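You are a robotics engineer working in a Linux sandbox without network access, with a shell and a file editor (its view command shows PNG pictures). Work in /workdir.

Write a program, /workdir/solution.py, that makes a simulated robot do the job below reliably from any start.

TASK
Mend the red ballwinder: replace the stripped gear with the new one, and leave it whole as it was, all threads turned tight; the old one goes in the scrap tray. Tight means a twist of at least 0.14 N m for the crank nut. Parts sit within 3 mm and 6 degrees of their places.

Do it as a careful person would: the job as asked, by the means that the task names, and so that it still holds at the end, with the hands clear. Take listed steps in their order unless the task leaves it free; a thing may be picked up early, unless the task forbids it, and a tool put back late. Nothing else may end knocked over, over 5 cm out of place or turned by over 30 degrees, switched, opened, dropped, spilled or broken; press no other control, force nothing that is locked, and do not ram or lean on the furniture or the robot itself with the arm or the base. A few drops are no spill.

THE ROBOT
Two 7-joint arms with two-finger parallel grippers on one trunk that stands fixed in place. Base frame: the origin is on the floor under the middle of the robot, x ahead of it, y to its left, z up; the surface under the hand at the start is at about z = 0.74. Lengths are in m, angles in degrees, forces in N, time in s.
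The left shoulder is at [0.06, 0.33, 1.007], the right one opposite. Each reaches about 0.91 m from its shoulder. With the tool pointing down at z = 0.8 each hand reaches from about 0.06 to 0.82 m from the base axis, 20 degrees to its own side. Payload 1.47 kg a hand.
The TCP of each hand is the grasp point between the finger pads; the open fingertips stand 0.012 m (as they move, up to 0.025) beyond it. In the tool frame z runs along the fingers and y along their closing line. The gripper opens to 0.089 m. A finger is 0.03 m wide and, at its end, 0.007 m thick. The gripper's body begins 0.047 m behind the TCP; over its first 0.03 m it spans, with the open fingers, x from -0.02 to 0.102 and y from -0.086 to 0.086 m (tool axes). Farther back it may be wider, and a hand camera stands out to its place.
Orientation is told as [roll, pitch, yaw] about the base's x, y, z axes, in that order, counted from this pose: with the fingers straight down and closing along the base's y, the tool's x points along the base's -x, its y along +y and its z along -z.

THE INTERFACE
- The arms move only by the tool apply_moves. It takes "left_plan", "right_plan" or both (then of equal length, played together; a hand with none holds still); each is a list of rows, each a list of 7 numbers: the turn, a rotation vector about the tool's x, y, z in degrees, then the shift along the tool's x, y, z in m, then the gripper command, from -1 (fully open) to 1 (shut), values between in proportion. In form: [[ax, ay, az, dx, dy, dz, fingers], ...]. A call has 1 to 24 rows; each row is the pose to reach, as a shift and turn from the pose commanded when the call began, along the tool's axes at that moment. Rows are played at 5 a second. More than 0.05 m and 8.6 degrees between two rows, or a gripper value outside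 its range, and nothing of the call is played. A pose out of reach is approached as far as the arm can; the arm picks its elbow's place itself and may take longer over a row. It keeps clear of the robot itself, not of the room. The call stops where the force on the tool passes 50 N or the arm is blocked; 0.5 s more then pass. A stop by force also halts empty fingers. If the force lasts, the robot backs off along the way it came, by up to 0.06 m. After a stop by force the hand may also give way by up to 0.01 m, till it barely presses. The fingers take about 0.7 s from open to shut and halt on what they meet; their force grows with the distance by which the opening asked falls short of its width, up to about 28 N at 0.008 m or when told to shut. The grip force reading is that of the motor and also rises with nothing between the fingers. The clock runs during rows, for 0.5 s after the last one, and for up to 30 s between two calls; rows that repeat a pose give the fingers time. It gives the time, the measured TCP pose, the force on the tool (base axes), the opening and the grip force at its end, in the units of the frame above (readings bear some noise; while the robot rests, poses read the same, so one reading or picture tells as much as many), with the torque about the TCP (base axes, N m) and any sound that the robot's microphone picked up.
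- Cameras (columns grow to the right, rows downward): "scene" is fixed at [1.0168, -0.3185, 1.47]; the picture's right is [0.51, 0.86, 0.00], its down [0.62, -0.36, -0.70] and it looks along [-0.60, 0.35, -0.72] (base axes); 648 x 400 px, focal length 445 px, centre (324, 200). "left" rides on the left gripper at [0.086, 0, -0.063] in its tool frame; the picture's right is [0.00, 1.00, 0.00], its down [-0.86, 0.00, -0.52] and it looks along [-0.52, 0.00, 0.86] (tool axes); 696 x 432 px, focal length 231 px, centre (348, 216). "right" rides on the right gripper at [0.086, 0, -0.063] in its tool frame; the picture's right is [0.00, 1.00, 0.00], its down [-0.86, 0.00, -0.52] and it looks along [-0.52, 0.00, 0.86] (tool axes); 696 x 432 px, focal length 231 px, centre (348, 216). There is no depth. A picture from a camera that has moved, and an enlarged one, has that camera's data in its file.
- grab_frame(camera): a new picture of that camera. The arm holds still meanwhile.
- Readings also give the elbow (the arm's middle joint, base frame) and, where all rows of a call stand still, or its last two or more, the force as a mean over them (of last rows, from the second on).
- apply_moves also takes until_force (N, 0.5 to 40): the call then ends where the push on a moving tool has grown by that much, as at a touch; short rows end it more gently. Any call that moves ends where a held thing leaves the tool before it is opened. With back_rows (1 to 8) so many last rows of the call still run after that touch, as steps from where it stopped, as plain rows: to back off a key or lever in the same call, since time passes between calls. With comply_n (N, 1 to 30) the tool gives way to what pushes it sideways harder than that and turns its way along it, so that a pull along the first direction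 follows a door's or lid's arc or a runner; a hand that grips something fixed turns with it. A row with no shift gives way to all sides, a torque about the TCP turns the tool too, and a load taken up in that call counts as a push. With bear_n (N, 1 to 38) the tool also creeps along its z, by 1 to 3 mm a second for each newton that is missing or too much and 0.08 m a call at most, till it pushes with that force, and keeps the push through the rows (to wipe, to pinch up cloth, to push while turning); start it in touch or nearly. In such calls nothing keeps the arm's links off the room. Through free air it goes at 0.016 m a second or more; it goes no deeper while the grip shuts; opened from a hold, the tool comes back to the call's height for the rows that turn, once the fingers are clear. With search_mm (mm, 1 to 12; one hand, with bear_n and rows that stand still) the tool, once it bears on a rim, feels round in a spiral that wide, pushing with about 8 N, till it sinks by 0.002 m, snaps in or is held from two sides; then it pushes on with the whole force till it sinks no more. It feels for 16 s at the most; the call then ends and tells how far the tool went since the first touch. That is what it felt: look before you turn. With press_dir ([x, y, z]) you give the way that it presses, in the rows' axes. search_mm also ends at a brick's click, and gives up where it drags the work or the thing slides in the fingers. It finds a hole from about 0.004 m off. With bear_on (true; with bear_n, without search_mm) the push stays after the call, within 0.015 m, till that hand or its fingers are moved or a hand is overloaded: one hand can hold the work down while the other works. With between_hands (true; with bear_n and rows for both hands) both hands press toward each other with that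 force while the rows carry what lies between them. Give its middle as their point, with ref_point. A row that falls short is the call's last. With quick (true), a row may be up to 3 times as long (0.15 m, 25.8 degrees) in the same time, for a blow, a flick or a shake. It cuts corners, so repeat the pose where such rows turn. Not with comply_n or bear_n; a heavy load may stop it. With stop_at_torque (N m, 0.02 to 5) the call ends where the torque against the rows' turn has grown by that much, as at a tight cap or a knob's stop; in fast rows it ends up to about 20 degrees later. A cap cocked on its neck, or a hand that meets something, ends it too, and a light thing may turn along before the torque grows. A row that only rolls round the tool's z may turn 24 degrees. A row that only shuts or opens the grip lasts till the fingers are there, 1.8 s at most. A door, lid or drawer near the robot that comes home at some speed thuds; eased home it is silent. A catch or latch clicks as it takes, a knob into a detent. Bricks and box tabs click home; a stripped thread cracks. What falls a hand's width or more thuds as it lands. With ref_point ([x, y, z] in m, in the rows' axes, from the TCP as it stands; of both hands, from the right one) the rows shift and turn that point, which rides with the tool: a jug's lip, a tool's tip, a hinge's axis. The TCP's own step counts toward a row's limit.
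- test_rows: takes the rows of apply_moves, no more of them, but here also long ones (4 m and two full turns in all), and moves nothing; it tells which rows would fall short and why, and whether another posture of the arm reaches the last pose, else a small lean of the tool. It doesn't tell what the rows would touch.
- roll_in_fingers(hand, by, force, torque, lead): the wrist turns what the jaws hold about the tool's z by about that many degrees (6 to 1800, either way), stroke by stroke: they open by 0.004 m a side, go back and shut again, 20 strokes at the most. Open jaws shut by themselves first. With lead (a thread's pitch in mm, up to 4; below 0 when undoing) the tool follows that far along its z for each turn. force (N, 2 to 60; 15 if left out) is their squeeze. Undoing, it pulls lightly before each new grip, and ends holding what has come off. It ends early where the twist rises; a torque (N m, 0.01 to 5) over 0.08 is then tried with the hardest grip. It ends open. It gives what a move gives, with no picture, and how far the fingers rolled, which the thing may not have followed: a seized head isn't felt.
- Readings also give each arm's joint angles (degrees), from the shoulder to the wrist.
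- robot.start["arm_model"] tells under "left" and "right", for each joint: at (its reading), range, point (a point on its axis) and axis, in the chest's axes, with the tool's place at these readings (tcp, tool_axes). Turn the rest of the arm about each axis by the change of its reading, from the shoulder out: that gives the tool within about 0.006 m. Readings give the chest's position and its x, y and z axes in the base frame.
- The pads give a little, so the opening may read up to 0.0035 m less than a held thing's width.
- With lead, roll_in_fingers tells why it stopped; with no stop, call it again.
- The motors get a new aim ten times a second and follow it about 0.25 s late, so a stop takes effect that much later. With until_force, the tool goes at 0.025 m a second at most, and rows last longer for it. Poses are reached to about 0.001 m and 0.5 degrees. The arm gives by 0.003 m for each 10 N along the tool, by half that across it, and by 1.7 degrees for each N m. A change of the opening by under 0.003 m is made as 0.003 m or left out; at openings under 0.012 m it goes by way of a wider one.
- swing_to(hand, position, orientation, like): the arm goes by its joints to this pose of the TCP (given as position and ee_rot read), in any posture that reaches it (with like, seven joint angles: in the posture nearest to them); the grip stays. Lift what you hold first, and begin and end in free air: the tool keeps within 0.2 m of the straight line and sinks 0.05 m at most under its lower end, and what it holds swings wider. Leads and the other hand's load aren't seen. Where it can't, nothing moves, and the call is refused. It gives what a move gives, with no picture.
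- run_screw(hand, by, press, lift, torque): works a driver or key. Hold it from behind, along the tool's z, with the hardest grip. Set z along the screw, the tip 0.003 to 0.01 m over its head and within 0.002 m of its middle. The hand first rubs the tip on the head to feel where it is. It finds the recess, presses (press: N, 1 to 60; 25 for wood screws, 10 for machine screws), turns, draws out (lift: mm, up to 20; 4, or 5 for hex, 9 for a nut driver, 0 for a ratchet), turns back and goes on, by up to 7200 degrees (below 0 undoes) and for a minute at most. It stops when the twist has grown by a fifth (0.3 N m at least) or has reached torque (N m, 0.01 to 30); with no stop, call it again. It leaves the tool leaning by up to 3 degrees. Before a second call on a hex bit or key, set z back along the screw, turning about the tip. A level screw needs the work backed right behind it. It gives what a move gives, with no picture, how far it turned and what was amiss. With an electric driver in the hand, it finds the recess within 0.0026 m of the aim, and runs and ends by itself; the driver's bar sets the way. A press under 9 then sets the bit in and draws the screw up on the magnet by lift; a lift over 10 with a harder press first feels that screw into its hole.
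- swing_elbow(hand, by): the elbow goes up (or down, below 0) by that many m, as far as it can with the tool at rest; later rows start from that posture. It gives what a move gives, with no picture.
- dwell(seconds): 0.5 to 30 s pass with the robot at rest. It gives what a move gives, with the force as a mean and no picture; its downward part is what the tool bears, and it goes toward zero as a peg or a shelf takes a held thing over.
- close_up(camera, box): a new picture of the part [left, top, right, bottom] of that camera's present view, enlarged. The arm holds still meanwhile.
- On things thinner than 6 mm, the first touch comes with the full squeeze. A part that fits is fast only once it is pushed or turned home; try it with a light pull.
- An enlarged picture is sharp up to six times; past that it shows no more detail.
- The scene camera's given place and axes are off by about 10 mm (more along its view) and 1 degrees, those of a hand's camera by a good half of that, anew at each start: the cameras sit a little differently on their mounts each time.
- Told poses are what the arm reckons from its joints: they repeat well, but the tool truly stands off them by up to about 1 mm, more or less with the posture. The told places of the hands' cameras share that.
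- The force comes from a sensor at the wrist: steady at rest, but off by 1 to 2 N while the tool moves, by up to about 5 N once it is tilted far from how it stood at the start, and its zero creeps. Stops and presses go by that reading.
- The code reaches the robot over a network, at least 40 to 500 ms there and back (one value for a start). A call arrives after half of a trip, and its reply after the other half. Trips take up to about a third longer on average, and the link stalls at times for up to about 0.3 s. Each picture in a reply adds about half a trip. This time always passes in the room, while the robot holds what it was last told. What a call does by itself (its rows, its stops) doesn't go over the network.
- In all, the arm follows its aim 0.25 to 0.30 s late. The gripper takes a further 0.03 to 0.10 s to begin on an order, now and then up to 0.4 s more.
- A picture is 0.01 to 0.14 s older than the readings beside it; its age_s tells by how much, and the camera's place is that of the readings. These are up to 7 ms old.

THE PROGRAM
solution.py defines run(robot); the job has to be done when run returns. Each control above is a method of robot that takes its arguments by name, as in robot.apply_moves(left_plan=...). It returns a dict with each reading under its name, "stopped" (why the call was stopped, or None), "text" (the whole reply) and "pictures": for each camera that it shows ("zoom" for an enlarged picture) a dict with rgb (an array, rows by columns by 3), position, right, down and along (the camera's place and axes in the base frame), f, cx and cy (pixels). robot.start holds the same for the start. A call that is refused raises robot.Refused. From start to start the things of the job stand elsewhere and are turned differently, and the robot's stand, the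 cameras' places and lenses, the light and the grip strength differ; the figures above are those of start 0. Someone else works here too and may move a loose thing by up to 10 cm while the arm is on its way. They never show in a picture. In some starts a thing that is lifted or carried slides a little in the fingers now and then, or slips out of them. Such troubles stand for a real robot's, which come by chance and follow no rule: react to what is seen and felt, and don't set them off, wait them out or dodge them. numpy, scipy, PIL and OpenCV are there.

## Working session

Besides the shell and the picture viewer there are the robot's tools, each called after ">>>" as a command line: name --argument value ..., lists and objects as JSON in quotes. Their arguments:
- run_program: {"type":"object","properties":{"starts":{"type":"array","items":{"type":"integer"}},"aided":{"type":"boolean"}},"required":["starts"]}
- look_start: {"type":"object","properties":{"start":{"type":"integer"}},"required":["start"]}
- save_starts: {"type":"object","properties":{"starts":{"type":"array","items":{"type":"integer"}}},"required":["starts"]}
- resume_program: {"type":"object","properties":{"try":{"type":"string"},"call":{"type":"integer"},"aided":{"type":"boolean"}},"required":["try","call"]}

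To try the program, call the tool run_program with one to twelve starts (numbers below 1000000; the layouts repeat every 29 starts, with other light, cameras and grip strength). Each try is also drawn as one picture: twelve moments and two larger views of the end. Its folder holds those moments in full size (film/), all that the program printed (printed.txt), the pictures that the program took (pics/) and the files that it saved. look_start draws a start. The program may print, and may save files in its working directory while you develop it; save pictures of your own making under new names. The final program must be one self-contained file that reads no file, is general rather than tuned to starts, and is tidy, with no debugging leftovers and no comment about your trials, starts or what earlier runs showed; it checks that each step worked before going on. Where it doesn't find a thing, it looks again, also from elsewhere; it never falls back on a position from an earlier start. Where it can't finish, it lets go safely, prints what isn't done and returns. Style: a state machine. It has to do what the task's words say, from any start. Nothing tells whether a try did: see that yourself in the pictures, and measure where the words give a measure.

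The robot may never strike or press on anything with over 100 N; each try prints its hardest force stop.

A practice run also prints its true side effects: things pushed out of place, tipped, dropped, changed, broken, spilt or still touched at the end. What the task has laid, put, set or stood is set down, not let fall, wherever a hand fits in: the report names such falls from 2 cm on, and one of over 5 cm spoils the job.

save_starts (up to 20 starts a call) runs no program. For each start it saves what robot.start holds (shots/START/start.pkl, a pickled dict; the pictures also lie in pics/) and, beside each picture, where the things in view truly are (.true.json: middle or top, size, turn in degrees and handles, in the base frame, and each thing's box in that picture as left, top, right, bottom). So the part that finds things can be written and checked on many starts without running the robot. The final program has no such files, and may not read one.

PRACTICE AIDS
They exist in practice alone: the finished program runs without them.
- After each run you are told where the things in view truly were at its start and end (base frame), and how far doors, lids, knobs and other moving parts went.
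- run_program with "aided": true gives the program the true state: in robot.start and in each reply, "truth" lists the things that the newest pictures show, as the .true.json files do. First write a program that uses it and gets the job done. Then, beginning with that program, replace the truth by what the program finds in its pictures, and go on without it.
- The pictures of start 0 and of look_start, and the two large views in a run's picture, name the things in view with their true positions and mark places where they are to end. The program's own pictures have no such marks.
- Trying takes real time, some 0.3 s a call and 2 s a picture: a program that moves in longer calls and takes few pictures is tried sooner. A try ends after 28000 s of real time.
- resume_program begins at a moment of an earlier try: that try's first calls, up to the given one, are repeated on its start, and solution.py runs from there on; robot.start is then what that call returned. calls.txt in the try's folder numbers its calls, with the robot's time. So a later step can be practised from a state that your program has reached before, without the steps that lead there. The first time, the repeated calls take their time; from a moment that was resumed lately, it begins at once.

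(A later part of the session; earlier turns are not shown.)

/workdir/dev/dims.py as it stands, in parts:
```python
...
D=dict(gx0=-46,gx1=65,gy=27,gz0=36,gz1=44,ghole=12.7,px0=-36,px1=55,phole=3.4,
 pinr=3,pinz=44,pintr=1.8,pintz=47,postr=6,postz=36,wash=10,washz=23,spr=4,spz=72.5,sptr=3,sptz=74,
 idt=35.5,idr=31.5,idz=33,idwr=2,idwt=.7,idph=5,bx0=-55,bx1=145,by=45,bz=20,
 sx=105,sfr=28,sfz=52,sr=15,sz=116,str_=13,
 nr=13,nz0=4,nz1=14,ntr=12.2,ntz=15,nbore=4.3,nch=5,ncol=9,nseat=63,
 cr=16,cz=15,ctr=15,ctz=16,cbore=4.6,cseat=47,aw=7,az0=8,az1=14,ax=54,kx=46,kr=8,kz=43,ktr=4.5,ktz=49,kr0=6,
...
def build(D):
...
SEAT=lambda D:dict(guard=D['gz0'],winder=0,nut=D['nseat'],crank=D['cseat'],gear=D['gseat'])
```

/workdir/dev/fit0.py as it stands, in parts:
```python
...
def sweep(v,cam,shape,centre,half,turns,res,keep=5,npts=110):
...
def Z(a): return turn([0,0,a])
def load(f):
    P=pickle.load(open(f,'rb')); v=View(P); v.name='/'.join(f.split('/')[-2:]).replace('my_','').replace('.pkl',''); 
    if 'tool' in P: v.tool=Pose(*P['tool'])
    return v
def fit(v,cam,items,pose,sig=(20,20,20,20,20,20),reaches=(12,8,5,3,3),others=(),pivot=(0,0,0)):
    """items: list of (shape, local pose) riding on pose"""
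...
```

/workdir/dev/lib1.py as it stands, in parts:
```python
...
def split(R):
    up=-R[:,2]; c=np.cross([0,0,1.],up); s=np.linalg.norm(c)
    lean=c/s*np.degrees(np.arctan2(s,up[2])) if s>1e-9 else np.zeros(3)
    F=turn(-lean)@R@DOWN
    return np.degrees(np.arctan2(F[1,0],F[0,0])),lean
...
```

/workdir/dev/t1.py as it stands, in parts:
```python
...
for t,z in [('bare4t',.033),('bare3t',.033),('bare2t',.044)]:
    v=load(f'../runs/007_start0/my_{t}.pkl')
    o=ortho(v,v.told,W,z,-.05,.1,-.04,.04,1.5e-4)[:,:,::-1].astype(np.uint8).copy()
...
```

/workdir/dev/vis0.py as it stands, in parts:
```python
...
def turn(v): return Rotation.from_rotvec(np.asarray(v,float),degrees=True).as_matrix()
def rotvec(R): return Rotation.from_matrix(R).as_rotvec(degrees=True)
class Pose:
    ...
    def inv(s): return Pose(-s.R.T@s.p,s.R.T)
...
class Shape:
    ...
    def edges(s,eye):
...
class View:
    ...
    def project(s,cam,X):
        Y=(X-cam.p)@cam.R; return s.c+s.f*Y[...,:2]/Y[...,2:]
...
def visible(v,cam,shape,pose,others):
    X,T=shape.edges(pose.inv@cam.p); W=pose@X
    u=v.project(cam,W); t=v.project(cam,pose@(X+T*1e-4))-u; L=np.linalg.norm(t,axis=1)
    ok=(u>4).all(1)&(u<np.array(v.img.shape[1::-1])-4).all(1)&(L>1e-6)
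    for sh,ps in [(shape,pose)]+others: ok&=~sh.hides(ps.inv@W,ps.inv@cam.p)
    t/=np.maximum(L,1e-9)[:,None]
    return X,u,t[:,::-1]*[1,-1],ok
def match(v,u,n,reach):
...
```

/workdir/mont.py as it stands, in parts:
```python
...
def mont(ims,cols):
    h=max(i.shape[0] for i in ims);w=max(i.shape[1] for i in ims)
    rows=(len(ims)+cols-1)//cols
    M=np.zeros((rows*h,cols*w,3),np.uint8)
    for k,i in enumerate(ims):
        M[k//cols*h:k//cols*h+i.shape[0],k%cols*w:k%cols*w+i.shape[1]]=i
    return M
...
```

View /tmp/m.png

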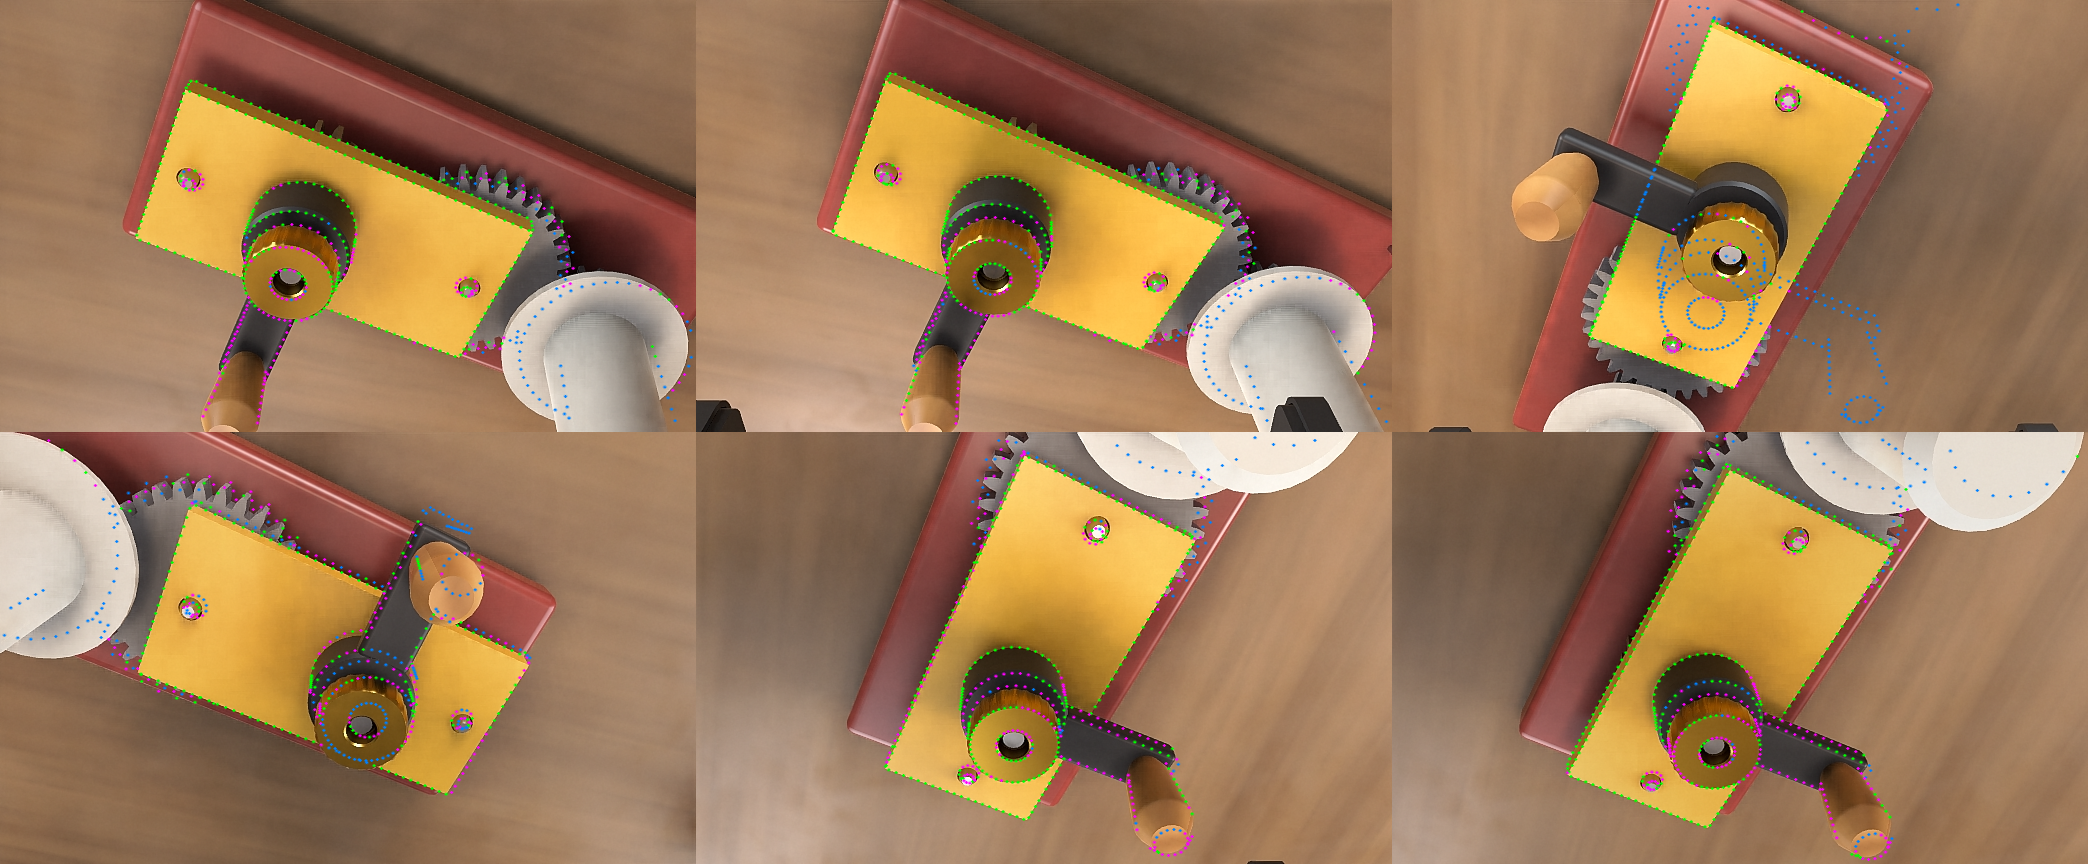

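```bash
cd /workdir/dev && cat > bundle.py <<'EOF'
from fit0 import *
import dims
sys.path.insert(0,'..'); from mont import mont
class Bundle:
    def __init__(s,D):
        s.D=dict(D); s.P={}; s.sig={}; s.obs=[]; s.M=dims.build(s.D)
    def var(s,name,sig):
        if name not in s.P: s.P[name]=np.zeros(len(sig)); s.sig[name]=np.array(sig,float)
        return name
    def add(s,v,deps,fn): s.obs.append((v,deps,fn))   # fn(P,D)-> cam, [(shape name, pose, use)]
    def step(s,reach,free=(),verbose=False,dsig=1.0):
        names=list(s.P); ofs={}; k=0
        for n in names: ofs[n]=k; k+=len(s.P[n])
        nd=k; k+=len(free)
        Dp=[{**s.D,f:s.D[f]+0.01} for f in free]; Mp=[dims.build(d) for d in Dp]
        R,Js,Ws,tags=[],[],[],[]
        for oi,(v,deps,fn) in enumerate(s.obs):
            cam,items=fn(s.P,s.D); sel=[]
            for i,(nm,ps,use) in enumerate(items):
                if not use: continue
                X,u,n,ok=visible(v,cam,s.M[nm],ps,[(s.M[a],b) for j,(a,b,_) in enumerate(items) if j!=i])
                if not ok.any(): continue
                off,w=match(v,u[ok],n[ok],reach)
                sel.append((i,ok,u[ok]+off[:,None]*n[ok],n[ok],w*use))
            if not sel: continue
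            def res(P,D,M):
                cam,items=fn(P,D)
                return np.concatenate([((v.project(cam,items[i][1]@M[items[i][0]].edges(items[i][1].inv@cam.p)[0][ok])-Q)*N).sum(1) for i,ok,Q,N,w in sel])
            r=res(s.P,s.D,s.M); cols=[];J=[]
            for n in deps:
                for j in range(len(s.P[n])):
                    P=dict(s.P); P[n]=P[n].copy(); P[n][j]+=0.01
                    J.append((res(P,s.D,s.M)-r)/0.01); cols.append(ofs[n]+j)
            for j in range(len(free)):
                J.append((res(s.P,Dp[j],Mp[j])-r)/0.01); cols.append(nd+j)
            R.append(r); Js.append((np.array(cols),np.array(J).T)); Ws.append(np.concatenate([x[4] for x in sel])); tags.append(oi)
        x=np.concatenate([s.P[n] for n in names]+[np.zeros(len(free))]); sg=np.concatenate([s.sig[n] for n in names]+[np.full(len(free),dsig)])
        st=np.zeros(k)
        for c in (reach*.6,reach*.4,reach*.25,reach*.2):
            H=np.diag(1/sg**2); g=x/sg**2
            for r,(cols,J),W in zip(R,Js,Ws):
                w=W/(1+((r+J@st[cols])/c)**2)**2
                H[np.ix_(cols,cols)]+=(J.T*w)@J; g[cols]+=(J.T*w)@r
            st=-np.linalg.solve(H,g)
        for n in names: s.P[n]=s.P[n]+st[ofs[n]:ofs[n]+len(s.P[n])]
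        for j,f in enumerate(free): s.D[f]+=st[nd+j]
        s.M=dims.build(s.D); s.sd=np.sqrt(np.diag(np.linalg.inv(H)))
        s.q={s.obs[t][0].name:float(np.mean(W*np.exp(-((r+J@st[cols])/1.5)**2))/max(W.max(),1e-6)) for t,r,(cols,J),W in zip(tags,R,Js,Ws)}
        if verbose: print('reach',reach,'q %.3f'%np.mean(list(s.q.values())),' '.join('%s=%.2f(%.2f)'%(f,s.D[f],s.sd[nd+j]) for j,f in enumerate(free)))
    def draw(s,name,sc=1):
        v,deps,fn=[o for o in s.obs if o[0].name==name][0]
        cam,items=fn(s.P,s.D); im=draw(v,cam,[(s.M[a],b) for a,b,_ in items],sc=sc); cv2.putText(im,name,(3,14),0,.5,(0,255,0),1); return im
def local(d): return Pose(d[:3]*1e-3,turn(d[3:]))
def up(z): return Pose([0,0,z*1e-3])
EOF
cat > t3.py <<'EOF'
from bundle import *
M=build(D); S=SEAT(D)
init={}
for st in (1,3,6,8,10,16,25,28):
  for f in sorted(glob.glob(f'../runs/010_start{st}/my_cal*.pkl')):
    v=load(f); T={t['name']:t for t in v.P['truth'] if 'centre' in t}
    c=np.array(T['gear guard']['centre']); yaw=T['gear guard']['yaw']; c=c-Z(yaw)@[0.0095,0,0]; c[2]=0.776
    items=[(M[k],up(S[k]-S['guard'])) for k in ('guard','crank','nut')]
    cands=[]
    for dz in (-0.009,0,0.009):
        cands+=sweep(v,v.told,M['guard'],c+[0,0,dz],0.02,[Z(yaw)],0.0015,keep=1)
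    best=max((fit(v,v.told,items,p,sig=(20,20,20,.05,.05,5),reaches=(14,10,6,4,3,3),others=[(M['winder'],p@up(-S['guard']))]) for s,p in cands),key=lambda q:q[1])
    p=best[0]; init[v.name]=(p,c,yaw)
    print(v.name,((p.p-c)*1000).round(1),'%.1f %.1f'%(p.yaw-yaw,p.tilt),'%.2f'%best[1], end=' | ')
  print()
pickle.dump(init,open('init010.pkl','wb'))
EOF
python3 t3.py
```

```text
010_start1/cal0 [10.7 -1.7 -7.8] 0.5 0.0 0.71 | 010_start1/cal1 [10.1 -2.7 -8.6] 0.5 0.0 0.70 | 010_start1/cal2 [ 3.2 10.1 -9.3] 0.6 0.0 0.63 | 010_start1/cal3 [-9.3  2.7 -8.9] 0.6 0.0 0.65 | 010_start1/cal4 [-2.1 -9.5 -9.2] 0.6 0.0 0.63 | 010_start1/cal5 [-2.1 -9.8 -8.4] 0.7 0.0 0.69 | 
010_start3/cal0 [-1.8  2.7  9.1] 0.2 0.0 0.64 | 010_start3/cal1 [-1.8  3.2  9. ] 0.2 0.0 0.63 | 010_start3/cal2 [-2.  -0.7  9.3] 0.1 0.0 0.61 | 010_start3/cal3 [ 2.  -0.7  9.8] 0.2 0.0 0.70 | 010_start3/cal4 [1.9 2.7 9.3] 0.1 0.0 0.66 | 010_start3/cal5 [1.4 3.  8.8] -0.0 0.0 0.65 | 
010_start6/cal0 [5.2 5.2 0.1] 0.4 0.0 0.73 | 010_start6/cal1 [5.8 5.3 0.2] 0.4 0.0 0.75 | 010_start6/cal2 [-5.8  5.   1.3] 0.5 0.0 0.68 | 010_start6/cal3 [-5.5 -6.3  1.6] 0.4 0.0 0.64 | 010_start6/cal4 [ 5.6 -5.8  1.7] 0.5 0.0 0.67 | 010_start6/cal5 [ 5.3 -5.5  1.4] 0.5 0.0 0.67 | 
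010_start8/cal0 [-6.   1.6 11.7] 0.6 0.0 0.71 | 010_start8/cal1 [-5.6  1.2 11.7] 0.7 0.0 0.65 | 010_start8/cal2 [ 0.6  5.3 11.5] 0.7 0.0 0.62 | 010_start8/cal3 [ 5.  -0.4 11.6] 0.6 0.0 0.59 | 010_start8/cal4 [-0.7 -5.  12. ] 0.8 0.0 0.69 | 010_start8/cal5 [-1.2 -5.  11.9] 0.8 0.0 0.74 | 
010_start10/cal0 [ 1.  -2.6  1.9] -0.3 0.0 0.68 | 010_start10/cal1 [ 1.3 -2.8  2.4] -0.3 0.0 0.66 | 010_start10/cal2 [2.8 1.2 3. ] -0.4 0.0 0.62 | 010_start10/cal3 [-1.   2.9  2.6] -0.3 0.0 0.66 | 010_start10/cal4 [-3.  -1.4  2. ] -0.5 0.0 0.71 | 010_start10/cal5 [-2.7 -1.6  1.5] -0.6 0.0 0.72 | 
010_start16/cal0 [-2.7 -2.  10.5] -0.8 0.0 0.65 | 010_start16/cal1 [-2.2 -2.  10.6] -0.9 0.0 0.65 | 010_start16/cal2 [ 1.6 -1.8 10.8] -0.9 0.0 0.65 | 010_start16/cal3 [ 1.2  1.6 11.1] -0.8 0.0 0.66 | 010_start16/cal4 [-2.5  1.3 10.3] -1.0 0.0 0.68 | 010_start16/cal5 [-2.4  1.1 10.1] -1.0 0.0 0.70 | 
010_start25/cal0 [4.2 1.  3.3] -0.1 0.0 0.66 | 010_start25/cal1 [3.7 1.  2.4] 0.1 0.0 0.59 | 010_start25/cal2 [ 1.7 -4.8  2.3] -0.4 0.0 0.63 | 010_start25/cal3 [-4.3 -2.5  0.9] -0.2 0.0 0.60 | 010_start25/cal4 [-1.7  3.3  1.6] -0.4 0.0 0.70 | 010_start25/cal5 [-2.3  3.4  2.5] -0.4 0.0 0.71 | 
010_start28/cal0 [-1.  -1.3 -0.3] -0.2 0.0 0.64 | 010_start28/cal1 [-1.3 -2.  -0.7] -0.1 0.0 0.66 | 010_start28/cal2 [ 1.9 -2.3 -1.6] -0.1 0.0 0.70 | 010_start28/cal3 [ 2.2  1.  -1.4] -0.1 0.0 0.74 | 010_start28/cal4 [-0.7  1.7 -0.1] -0.0 0.0 0.56 | 010_start28/cal5 [-0.4  1.1 -1.1] -0.0 0.0 0.63 | 
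```

```bash
cd /workdir/dev && cat > t4.py <<'EOF'
from bundle import *
from scipy.optimize import least_squares
init=pickle.load(open('init010.pkl','rb'))
B=Bundle(D)
def setup(B,starts):
  for st in starts:
    V=[load(f) for f in sorted(glob.glob(f'../runs/010_start{st}/my_cal*.pkl'))]
    _,c,yaw=init[V[0].name]; W0=Pose([*c[:2],0.74],Z(yaw))
    m=B.var(f'm{st}',[8,8,8,1,1,1]); w=B.var(f'w{st}',[3,3,.3,.02,.02,2])
    g=B.var(f'g{st}',[.3,.3,.05,.05,.05,.4]); cr=B.var(f'c{st}',[.4,.4,.3,2,2,3]); nu=B.var(f'n{st}',[.2,.2,.3,.5,.5,.01])
    def r(x):
        out=[x[:6]/[8,8,8,1,1,1],x[6:]/[3,3,.3,.02,.02,2]]
        for v in V:
            p=(v.told@local(x[:6]))@(v.told.inv@init[v.name][0]); q=W0@local(x[6:])@up(36)
            out+=[(p.p-q.p)*1000/.5,rotvec(p.R@q.R.T)*[0.3,0.3,5]]
        return np.concatenate(out)
    x=least_squares(r,np.zeros(12),loss='soft_l1').x; B.P[m]=x[:6]; B.P[w]=x[6:]
    for v in V:
        e=B.var('e'+v.name,[.15,.15,.15,.05,.05,.05])
        def fn(P,D,v=v,m=m,w=w,e=e,g=g,cr=cr,nu=nu,W0=W0):
            W=W0@local(P[w])
            return v.told@local(P[m])@local(P[e]),[('guard',W@up(D['gz0'])@local(P[g]),1),('crank',W@up(D['cseat'])@local(P[cr]),.5),('nut',W@up(D['nseat'])@local(P[nu]),.5),('winder',W,0)]
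        B.add(v,[m,w,e,g,cr,nu],fn)
if __name__=='__main__':
  setup(B,(1,3,6,8,10,16,25,28))
  for reach in (8,6,4,3): B.step(reach,verbose=True)
  for reach in (4,3,3): B.step(reach,['gx0','gx1','gy','gz1'],True)
  for k in B.P:
    if k[0] in 'mwgcn': print(k,B.P[k].round(2))
  print(np.std([B.P[k] for k in B.P if k[0]=='e'],0))
  pickle.dump(B.P,open('P010.pkl','wb'))
  cv2.imwrite('/tmp/m.png',mont([B.draw(n,1.4) for n in ['010_start1/cal1','010_start1/cal2','010_start1/cal3','010_start6/cal4']],2))
EOF
time python3 t4.py
```

```text
reach 8 q 0.514 
reach 6 q 0.535 
reach 4 q 0.546 
reach 3 q 0.548 
reach 4 q 0.553 gx0=-46.06(0.05) gx1=65.37(0.05) gy=27.01(0.01) gz1=44.10(0.03)
reach 3 q 0.559 gx0=-45.83(0.05) gx1=65.79(0.05) gy=27.04(0.01) gz1=44.12(0.03)
reach 3 q 0.565 gx0=-45.51(0.03) gx1=66.17(0.04) gy=27.06(0.01) gz1=44.12(0.03)
m1 [  6.71  -0.32 -12.77   0.55  -0.25   0.46]
w1 [-0.36 -0.42 -0.01 -0.   -0.    0.05]
g1 [-0.36 -0.03  0.01 -0.01 -0.03  0.01]
c1 [ 0.14  0.04 -0.33  1.31  0.35 -0.56]
n1 [ 0.13 -0.    0.03 -0.12  0.29 -0.  ]
m3 [-3.62 -4.93  8.12 -0.38  0.36  0.37]
w3 [-1.15  0.28  0.01 -0.    0.   -0.1 ]
g3 [-0.42  0.    0.01 -0.    0.02  0.01]
c3 [ 0.11  0.02 -0.4   1.38  0.32 -0.52]
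n3 [ 0.16 -0.01 -0.1  -0.03  0.09 -0.  ]
m6 [-3.18 -7.7  -3.42 -0.32 -0.14 -0.19]
w6 [-0.68  0.24  0.    0.    0.01  0.58]
g6 [-0.44  0.01  0.01  0.01  0.02  0.04]
c6 [ 0.08  0.   -0.38  1.39  0.45 -0.76]
n6 [ 0.17 -0.01 -0.16 -0.09  0.19 -0.  ]
m8 [ 2.19 -2.44 11.89 -0.29 -0.36  0.37]
w8 [-0.07 -0.1   0.02  0.   -0.    0.2 ]
g8 [-0.4   0.02  0.01  0.01 -0.03 -0.01]
c8 [ 0.22  0.02 -0.14  1.2  -0.02  0.8 ]
n8 [ 0.12 -0.01 -0.17 -0.15  0.27 -0.  ]
m10 [ 3.53 -2.47  1.05 -0.22 -0.14 -0.26]
w10 [-0.17  0.04  0.    0.   -0.01 -0.16]
g10 [-0.38 -0.04  0.01  0.   -0.04  0.  ]
c10 [ 0.06  0.02 -0.28  1.35  0.26 -0.6 ]
n10 [ 0.16  0.01 -0.05 -0.17 -0.23 -0.  ]
m16 [ 1.89 -4.08  9.5  -0.13 -0.1  -0.49]
w16 [-0.66 -0.11  0.01 -0.   -0.   -0.44]
g16 [-0.4  -0.02  0.01 -0.01 -0.   -0.02]
c16 [ 0.11 -0.01 -0.32  1.33  0.    0.4 ]
n16 [ 0.15  0.01 -0.09  0.05 -0.25 -0.  ]
m25 [-1.66 -1.94 -0.87  0.51 -0.32 -0.37]
w25 [-0.76  0.64  0.    0.    0.01 -0.04]
g25 [-0.39  0.01  0.01  0.02  0.02 -0.01]
c25 [ 0.25  0.04 -0.3   1.38 -0.15  0.44]
n25 [ 0.11 -0.01 -0.13 -0.11  0.4  -0.  ]
m28 [ 1.64  3.2  -0.86  0.26 -0.21  0.37]
w28 [ 0.18  0.79 -0.    0.   -0.   -0.53]
g28 [-0.43  0.    0.01  0.02 -0.01 -0.02]
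c28 [ 0.16 -0.02 -0.25  1.28 -0.07  0.07]
n28 [ 0.15  0.01 -0.14  0.11  0.13  0.  ]
[0.0334 0.0402 0.0551 0.0176 0.0139 0.0088]
real	0m13.066s
user	0m13.237s
sys	0m0.401s
```

View /tmp/m.png

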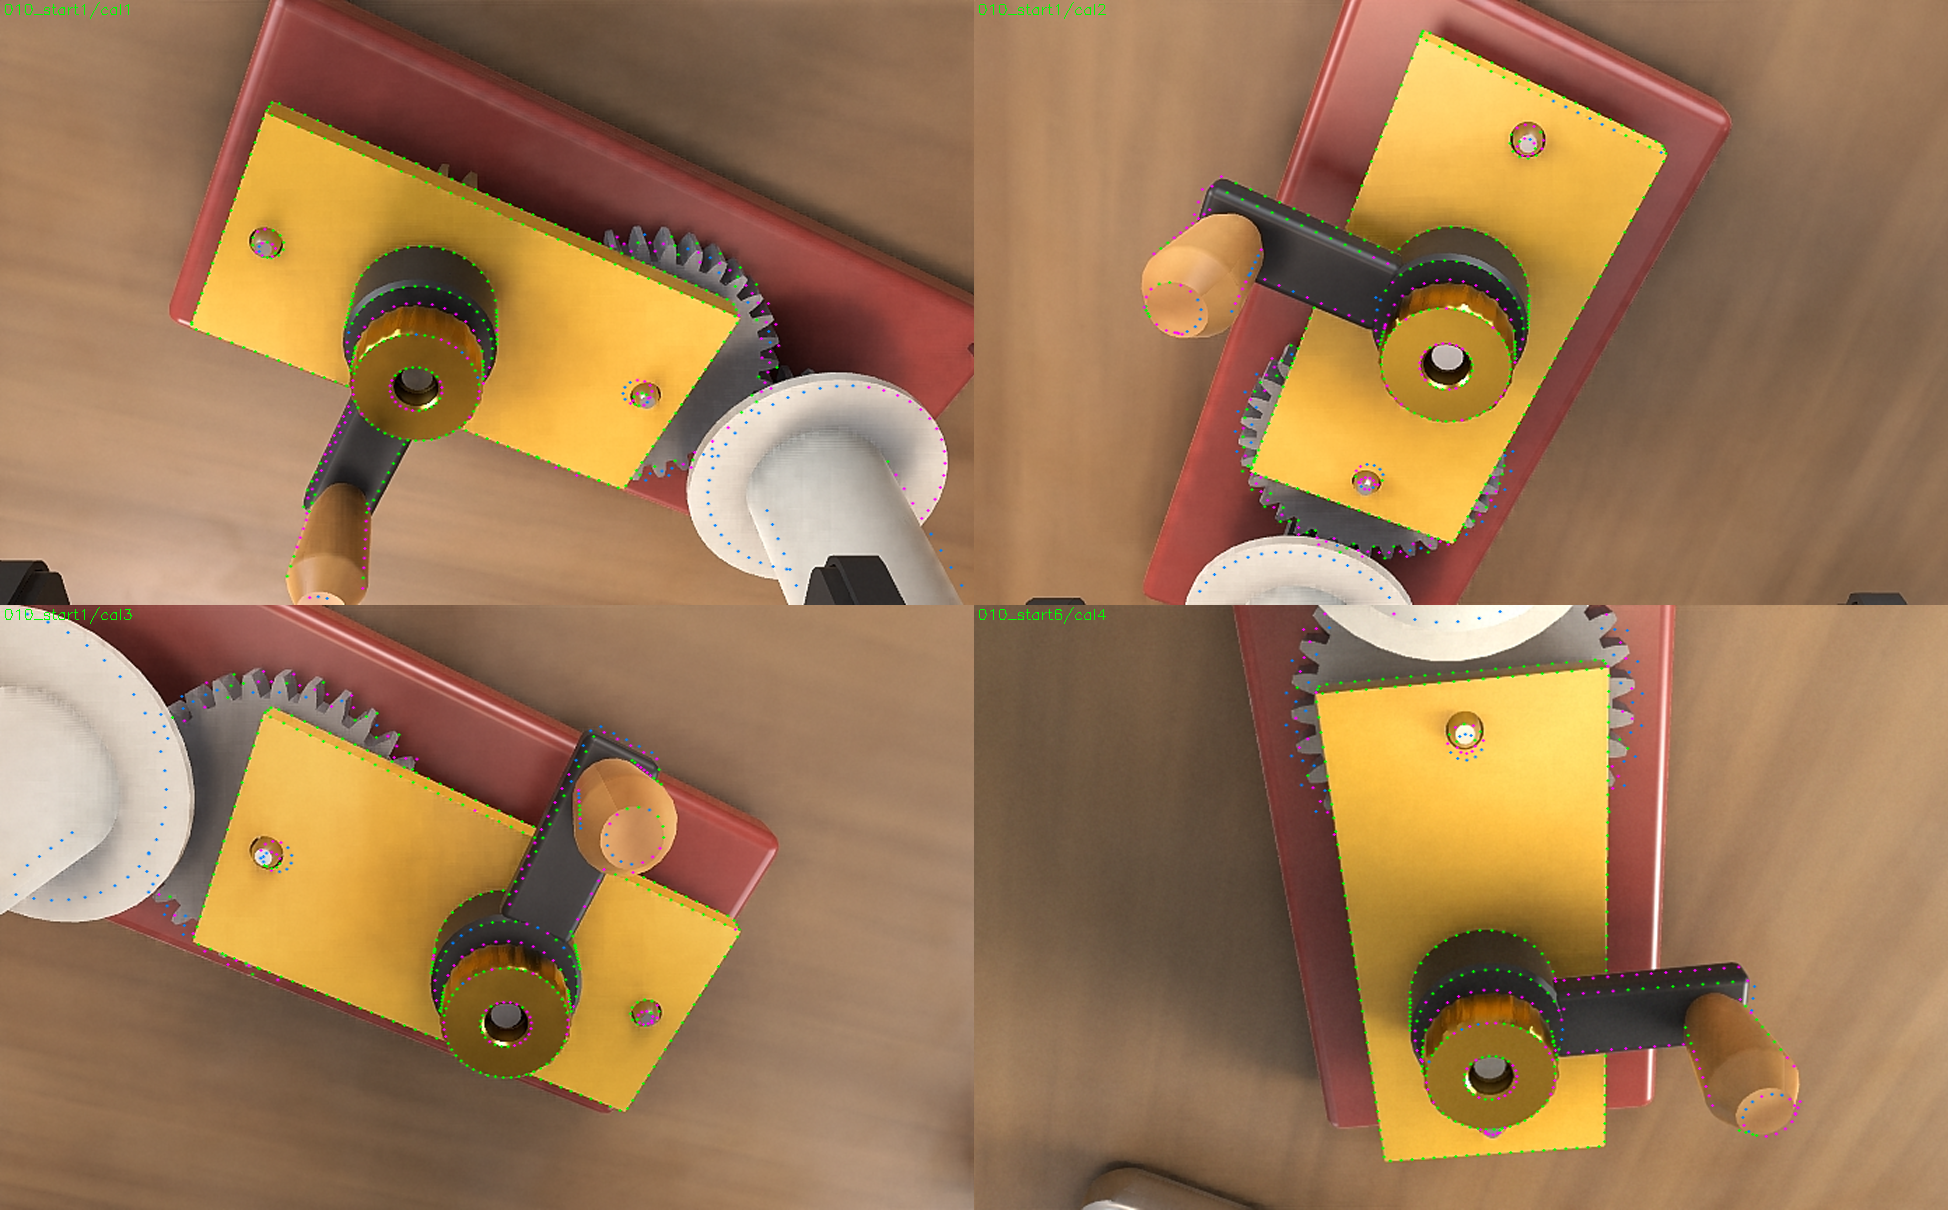

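```bash
cd /workdir/dev && cat > t5.py <<'EOF'
from t4 import *
import os
def setup0(B):
    M=B.M; S=SEAT(B.D)
    W0=Pose([0.547,-0.082,0.74],Z(55))
    m=B.var('m0',[8,8,8,1,1,1]); w=B.var('w0',[3,3,.3,.02,.02,2])
    L=lambda n:load(f'../runs/007_start0/my_{n}.pkl')
    if not os.path.exists('init0.pkl'):
        V=[L(n) for n in ('bare1','bare1s','bare2','bare2t')]+[load(f'../runs/004_start0/my_{n}.pkl') for n in 'abcd']
        ini=[]
        for v in V:
            c=W0@[0,0,.036]; cands=[]
            for dz in (-0.009,0,0.009): cands+=sweep(v,v.told,M['guard'],c+[0,0,dz],0.02,[Z(55)],0.0015,keep=1)
            items=[(M['guard'],Pose())]+([(M['crank'],up(11))] if 'bare2' not in v.name else [])
            best=max((fit(v,v.told,items,p,sig=(20,20,20,.05,.05,5),reaches=(14,10,6,4,3,3),others=[(M['winder'],p@up(-S['guard']))]) for s,p in cands),key=lambda q:q[1])
            print(v.name,(best[0].p-c)*1000,best[1]); ini.append(best[0])
        def r(x):
            out=[x[:6]/[8,8,8,1,1,1],x[6:]/[1,1,.3,.02,.02,1]]
            for v,i in zip(V,ini):
                p=(v.told@local(x[:6]))@(v.told.inv@i); q=W0@local(x[6:])@up(36)
                out+=[(p.p-q.p)*1000/.5,rotvec(p.R@q.R.T)*[0.3,0.3,5]]
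            return np.concatenate(out)
        x=least_squares(r,np.zeros(12),loss='soft_l1').x; print(x); pickle.dump(x,open('init0.pkl','wb'))
    x=pickle.load(open('init0.pkl','rb')); B.P[m]=x[:6]; B.P[w]=x[6:]
    for stage,names in [(1,['bare1','bare1s']),(2,['bare2','bare2t']),(3,['bare3','bare3t','bare3s']),(4,['bare4','bare4t','bare4s'])]:
        ws=B.var(f'ws{stage}',[.3,.3,.02,.01,.01,.2]); g=B.var(f'g0{stage}',[.3,.3,.05,.05,.05,.4]); cr=B.var('c0',[.4,.4,1,5,5,3]); ge=B.var(f'ge{stage}',[.3,.3,.05,.3,.3,3])
        if stage==1: B.P[cr]=np.array([0,0,0,6,0,0.])
        for n in names+[n+'_full' for n in names if n[-1] in 'st']:
            v=L(n); e=B.var('e0'+n.replace('_full',''),[.3,.3,.3,.1,.1,.1])
            def fn(P,D,v=v,ws=ws,e=e,g=g,cr=cr,ge=ge,stage=stage):
                W=W0@local(P[w])@local(P[ws])
                it=[('winder',W,1)]
                if stage<=3: it+=[('gear',W@up(D['gseat'])@local(P[ge]),1 if stage>1 else 0)]
                if stage<=2: it+=[('guard',W@up(D['gz0'])@local(P[g]),1)]
                if stage<=1: it+=[('crank',W@up(D['cseat'])@local(P[cr]),1)]
                return v.told@local(P[m])@local(P[e]),it
            B.add(v,[m,w,ws,e,g,cr,ge],fn)
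if __name__=='__main__':
    B=Bundle({**D,'px1':56.25,'gx1':65.25,'idt':35.6,'idr':31.4})
    setup0(B)
    for reach in (12,8,6,4,3): B.step(reach,verbose=True)
    for k in B.P: print(k,B.P[k].round(2))
    pickle.dump(B.P,open('P0.pkl','wb'))
    cv2.imwrite('/tmp/m.png',mont([B.draw('007_start0/'+n,1.0) for n in ['bare2','bare3','bare3t','bare3s','bare4','bare4t','bare4s','bare4s_full','bare1s']],3))
EOF
time python3 t5.py
```

```text
007_start0/bare1 [-10.3839  -0.1584  12.6663] 0.7197225061104372
007_start0/bare1s [ -3.6086 -14.5756   5.5339] 0.48048796863611937
007_start0/bare2 [-10.2799  -0.2661  12.5372] 0.8272201250290129
007_start0/bare2t [-5.5543 -3.8015 14.9598] 0.8116114717266162
004_start0/a [-8.9015 -5.6246 12.9108] 0.6545063759867302
004_start0/b [-1.8147 -5.457  15.4816] 0.6352182169271079
004_start0/c [-13.8165   2.4553   9.2434] 0.6963319739878626
004_start0/d [ -2.9392 -13.4077   9.1233] 0.5435845621540162
[ 6.3707 -0.2609 15.1175 -0.2353 -0.1968 -0.0221 -0.2527  0.3477  0.0393 -0.0001 -0.0001  0.3546]
reach 12 q 0.470 
reach 8 q 0.514 
reach 6 q 0.533 
reach 4 q 0.545 
reach 3 q 0.551 
m0 [ 5.52  0.53 15.59 -0.02  0.22 -0.1 ]
w0 [-0.15  0.26  0.18  0.01  0.    0.55]
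ws1 [ 0.01 -0.05 -0.    0.   -0.    0.11]
g01 [ 0.4  -0.15  0.01  0.03 -0.03  0.06]
c0 [0.13 0.91 0.55 5.88 0.34 0.53]
ge1 [0. 0. 0. 0. 0. 0.]
e0bare1 [ 0.19  0.02 -0.52 -0.03  0.02 -0.09]
e0bare1s [-0.2   0.22 -0.32  0.   -0.18 -0.03]
ws2 [-0.17 -0.23 -0.    0.   -0.   -0.02]
g02 [ 0.35 -0.15 -0.02  0.03  0.    0.04]
ge2 [ 0.12  0.25 -0.01  0.12 -0.15  6.1 ]
e0bare2 [ 0.16  0.03 -0.54 -0.08 -0.03 -0.01]
e0bare2t [ 0.01  0.07 -0.43 -0.07 -0.01 -0.04]
ws3 [ 0.1   0.18  0.   -0.    0.   -0.05]
g03 [0. 0. 0. 0. 0. 0.]
ge3 [ 0.13 -0.1   0.01 -0.44 -0.06  0.47]
e0bare3 [ 0.05 -0.03  0.37  0.03  0.1   0.04]
e0bare3t [0.04 0.04 0.52 0.04 0.07 0.  ]
e0bare3s [-0.18 -0.07 -0.07  0.03 -0.06  0.07]
ws4 [ 0.05  0.09  0.    0.    0.   -0.04]
g04 [0. 0. 0. 0. 0. 0.]
ge4 [0. 0. 0. 0. 0. 0.]
e0bare4 [ 0.11 -0.19  0.44  0.04  0.11  0.04]
e0bare4t [ 0.13 -0.1   0.49  0.05  0.08  0.01]
e0bare4s [-0.3   0.    0.08 -0.02 -0.1   0.  ]
real	0m5.386s
user	0m5.453s
sys	0m0.235s
```

View /tmp/m.png

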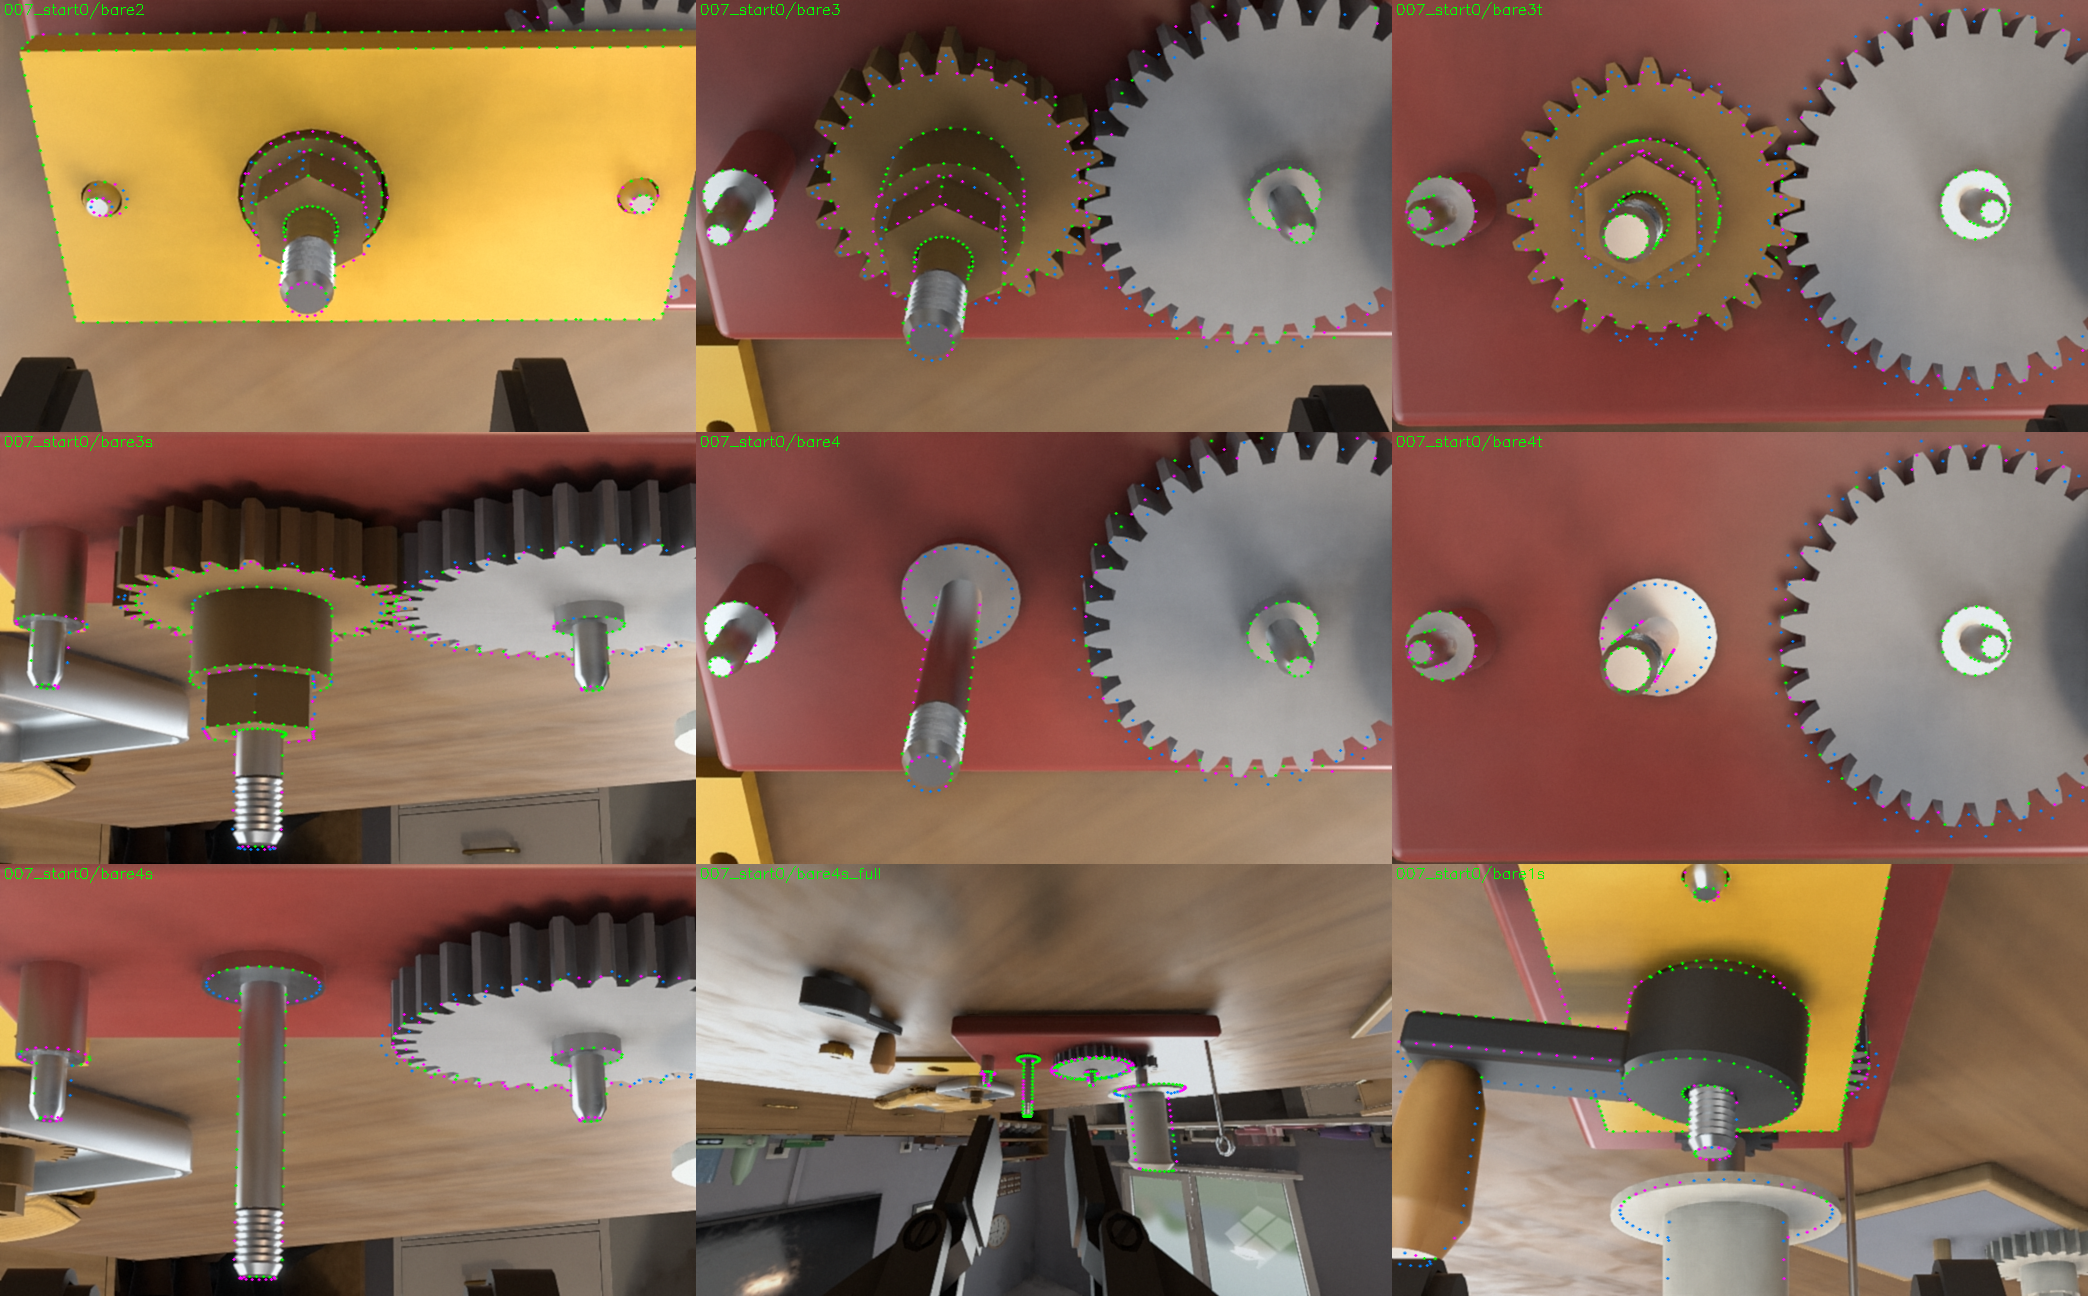

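```bash
cd /workdir/dev && cat > t6.py <<'EOF'
from t5 import *
B=Bundle({**D,'px1':56.25,'px0':-37,'gx1':65.25,'gx0':-46,'idt':34.3,'idr':30.2,'idwr':1.8,'wash':10.5,'sptz':73.5,'spz':72,'hexr':10.1,'root':20,'tip':24.3,'sx':102.5,'sfr':29.5,'sr':15.5,'sfz':51,'kx':45,'aw':7,'ax':53,'az1':15,'az0':8.5})
setup(B,(1,6,8,16,28)); setup0(B)
for f in ('P010.pkl','P0.pkl'):
    for k,x in pickle.load(open(f,'rb')).items():
        if k in B.P and k[0] in 'mwc': B.P[k]=x
for k in B.sig:
    if k[0]=='g' and k[1]!='e': B.sig[k][:2]=.1
    if k[0]=='c': B.sig[k][2]=.5
for i,(v,deps,fn) in enumerate(B.obs):
    if 'cal' in v.name:
        B.obs[i]=(v,deps,lambda P,D,fn=fn:(lambda r:(r[0],[(a,b,c or .7) for a,b,c in r[1]]))(fn(P,D)))
for reach in (8,5): B.step(reach,verbose=True)
free='gx0 gx1 gy gz1 ghole px0 px1 phole pinr pintr pintz postr postz wash washz spr sptr sptz idt idr idz idwr idwt sx sfr sfz sr nr nz0 ntr ntz nch cr ctr ctz cbore aw az0 az1 ax kx kr ktr ktz kr0 hub hubz hexr hexz bore tip root wr wt tz'.split()
for reach in (8,6,4,3,3,3): B.step(reach,free,reach==3,dsig=.7)
json.dump(B.D,open('dims.json','w')); pickle.dump(B.P,open('Pall.pkl','wb'))
print({k:B.P[k].round(2).tolist() for k in B.P if k[0] in 'mc' or k[:2]=='e0'})
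cv2.imwrite('/tmp/m.png',mont([B.draw('007_start0/'+n,1.0) for n in ['bare2','bare3t','bare3s','bare4','bare4t','bare1s']]+[B.draw('010_start1/cal%d'%i) for i in (1,3,4)],3))
EOF
time python3 t6.py | tail -2
```

```text
reach 3 q 0.643 gx0=-46.07(0.05) gx1=65.54(0.06) gy=27.04(0.02) gz1=44.06(0.04) ghole=13.05(0.03) px0=-37.02(0.04) px1=56.51(0.05) phole=3.61(0.01) pinr=2.95(0.02) pintr=1.80(0.01) pintz=47.03(0.05) postr=6.00(0.02) postz=36.00(0.06) wash=10.99(0.03) washz=22.95(0.07) spr=3.97(0.02) sptr=3.01(0.02) sptz=73.60(0.06) idt=34.01(0.04) idr=29.57(0.05) idz=33.01(0.05) idwr=1.81(0.50) idwt=0.77(0.49) sx=101.08(0.10) sfr=30.12(0.05) sfz=52.12(0.07) sr=16.09(0.05) nr=13.07(0.02) nz0=5.45(0.16) ntr=12.24(0.02) ntz=14.77(0.14) nch=4.74(0.02) cr=15.92(0.02) ctr=14.94(0.02) ctz=16.12(0.06) cbore=4.71(0.07) aw=7.58(0.02) az0=8.77(0.09) az1=15.39(0.08) ax=52.70(0.07) kx=45.05(0.06) kr=8.52(0.04) ktr=4.99(0.02) ktz=49.08(0.09) kr0=6.42(0.04) hub=12.04(0.02) hubz=23.00(0.07) hexr=9.87(0.02) hexz=32.01(0.07) bore=4.35(0.02) tip=26.08(0.04) root=21.49(0.03) wr=2.02(0.04) wt=0.96(0.04) tz=10.00(0.07)
{'m1': [6.64, -0.69, -12.47, 0.48, -0.24, 0.47], 'c1': [-0.01, 0.12, -0.65, 1.72, 0.01, -0.04], 'e010_start1/cal0': [-0.07, -0.04, 0.04, 0.03, -0.04, -0.01], 'e010_start1/cal1': [0.03, 0.07, 0.03, -0.03, 0.01, -0.01], 'e010_start1/cal2': [0.06, -0.08, 0.09, 0.02, 0.04, 0.01], 'e010_start1/cal3': [-0.02, 0.05, -0.08, -0.02, -0.01, 0.02], 'e010_start1/cal4': [-0.01, 0.06, -0.1, -0.03, -0.0, -0.0], 'e010_start1/cal5': [0.02, -0.07, 0.01, 0.03, 0.01, -0.02], 'm6': [-3.25, -7.7, -3.22, -0.32, -0.12, -0.23], 'c6': [-0.01, 0.05, -0.73, 1.91, 0.13, -0.02], 'e010_start6/cal0': [-0.0, 0.04, -0.02, -0.02, 0.0, 0.01], 'e010_start6/cal1': [-0.03, 0.04, -0.18, -0.02, -0.01, 0.0], 'e010_start6/cal2':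 [0.02, -0.02, 0.06, 0.0, 0.0, -0.0], 'e010_start6/cal3': [-0.05, -0.05, 0.06, 0.02, -0.01, -0.03], 'e010_start6/cal4': [-0.01, -0.07, 0.08, 0.04, -0.01, 0.0], 'e010_start6/cal5': [0.07, 0.06, -0.0, -0.02, 0.02, 0.02], 'm8': [2.16, -2.71, 12.06, -0.34, -0.35, 0.35], 'c8': [0.02, 0.05, -0.63, 1.67, 0.05, -0.09], 'e010_start8/cal0': [-0.03, 0.03, 0.03, -0.01, -0.0, -0.01], 'e010_start8/cal1': [-0.01, 0.07, -0.1, -0.03, -0.0, -0.0], 'e010_start8/cal2': [-0.03, 0.0, -0.04, 0.0, -0.02, 0.01], 'e010_start8/cal3': [0.0, -0.05, -0.01, 0.02, 0.01, 0.01], 'e010_start8/cal4': [0.05, -0.07, 0.07, 0.02, 0.01, -0.0], 'e010_start8/cal5': [0.01, 0.02, 0.05, -0.01, 0.0, -0.01], 'm16': [1.82, -4.25, 9.72, -0.16, -0.08, -0.47], 'c16': [-0.04, 0.06, -0.71, 1.72, 0.01, 0.06], 'e010_start16/cal0': [-0.02, 0.02, 0.04, 0.0, -0.01, 0.0], 'e010_start16/cal1': [0.01, 0.02, -0.03, -0.01, 0.0, 0.0], 'e010_start16/cal2': [0.07, -0.0, -0.01, -0.01, 0.02, 0.0], 'e010_start16/cal3': [-0.05, -0.08, 0.04, 0.03, -0.02, 0.0], 'e010_start16/cal4': [-0.0, 0.02, 0.03, -0.01, -0.0, -0.01], 'e010_start16/cal5': [-0.0, 0.03, -0.05, -0.0, 0.0, -0.0], 'm28': [1.65, 3.07, -0.64, 0.24, -0.2, 0.3], 'c28': [-0.02, 0.07, -0.67, 1.81, 0.08, -0.06], 'e010_start28/cal0': [-0.02, -0.01, 0.0, 0.01, -0.01, 0.01], 'e010_start28/cal1': [0.04, 0.03, 0.08, -0.01, 0.01, 0.02], 'e010_start28/cal2': [-0.01, 0.05, -0.02, -0.02, 0.01, -0.02], 'e010_start28/cal3': [0.1, 0.0, -0.09, -0.01, 0.04, -0.0], 'e010_start28/cal4': [-0.07, -0.03, 0.03, 0.01, -0.02, -0.01], 'e010_start28/cal5': [-0.05, -0.04, -0.01, 0.02, -0.02, 0.0], 'm0': [6.81, 0.17, 14.31, -0.07, -0.25, 0.01], 'c0': [-0.03, 1.14, 0.33, 6.05, 0.04, -0.25], 'e0bare1': [0.02, -0.04, 0.03, -0.02, 0.01, -0.0], 'e0bare1s': [-0.05, 0.07, -0.09, -0.03, -0.02, 0.01], 'e0bare2': [0.02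, 0.02, -0.12, 0.0, -0.01, -0.01], 'e0bare2t': [0.02, 0.01, 0.17, 0.02, 0.02, -0.0], 'e0bare3': [-0.04, 0.07, 0.03, 0.01, 0.0, 0.01], 'e0bare3t': [0.06, 0.08, 0.03, -0.01, 0.02, -0.01], 'e0bare3s': [-0.05, -0.04, -0.13, 0.01, -0.03, -0.01], 'e0bare4': [-0.01, -0.04, 0.03, 0.03, 0.02, 0.01], 'e0bare4t': [0.14, -0.08, -0.01, -0.0, 0.03, 0.0], 'e0bare4s': [-0.11, -0.04, 0.07, -0.01, -0.05, -0.0]}
real	0m31.874s
user	0m31.176s
sys	0m0.342s
```

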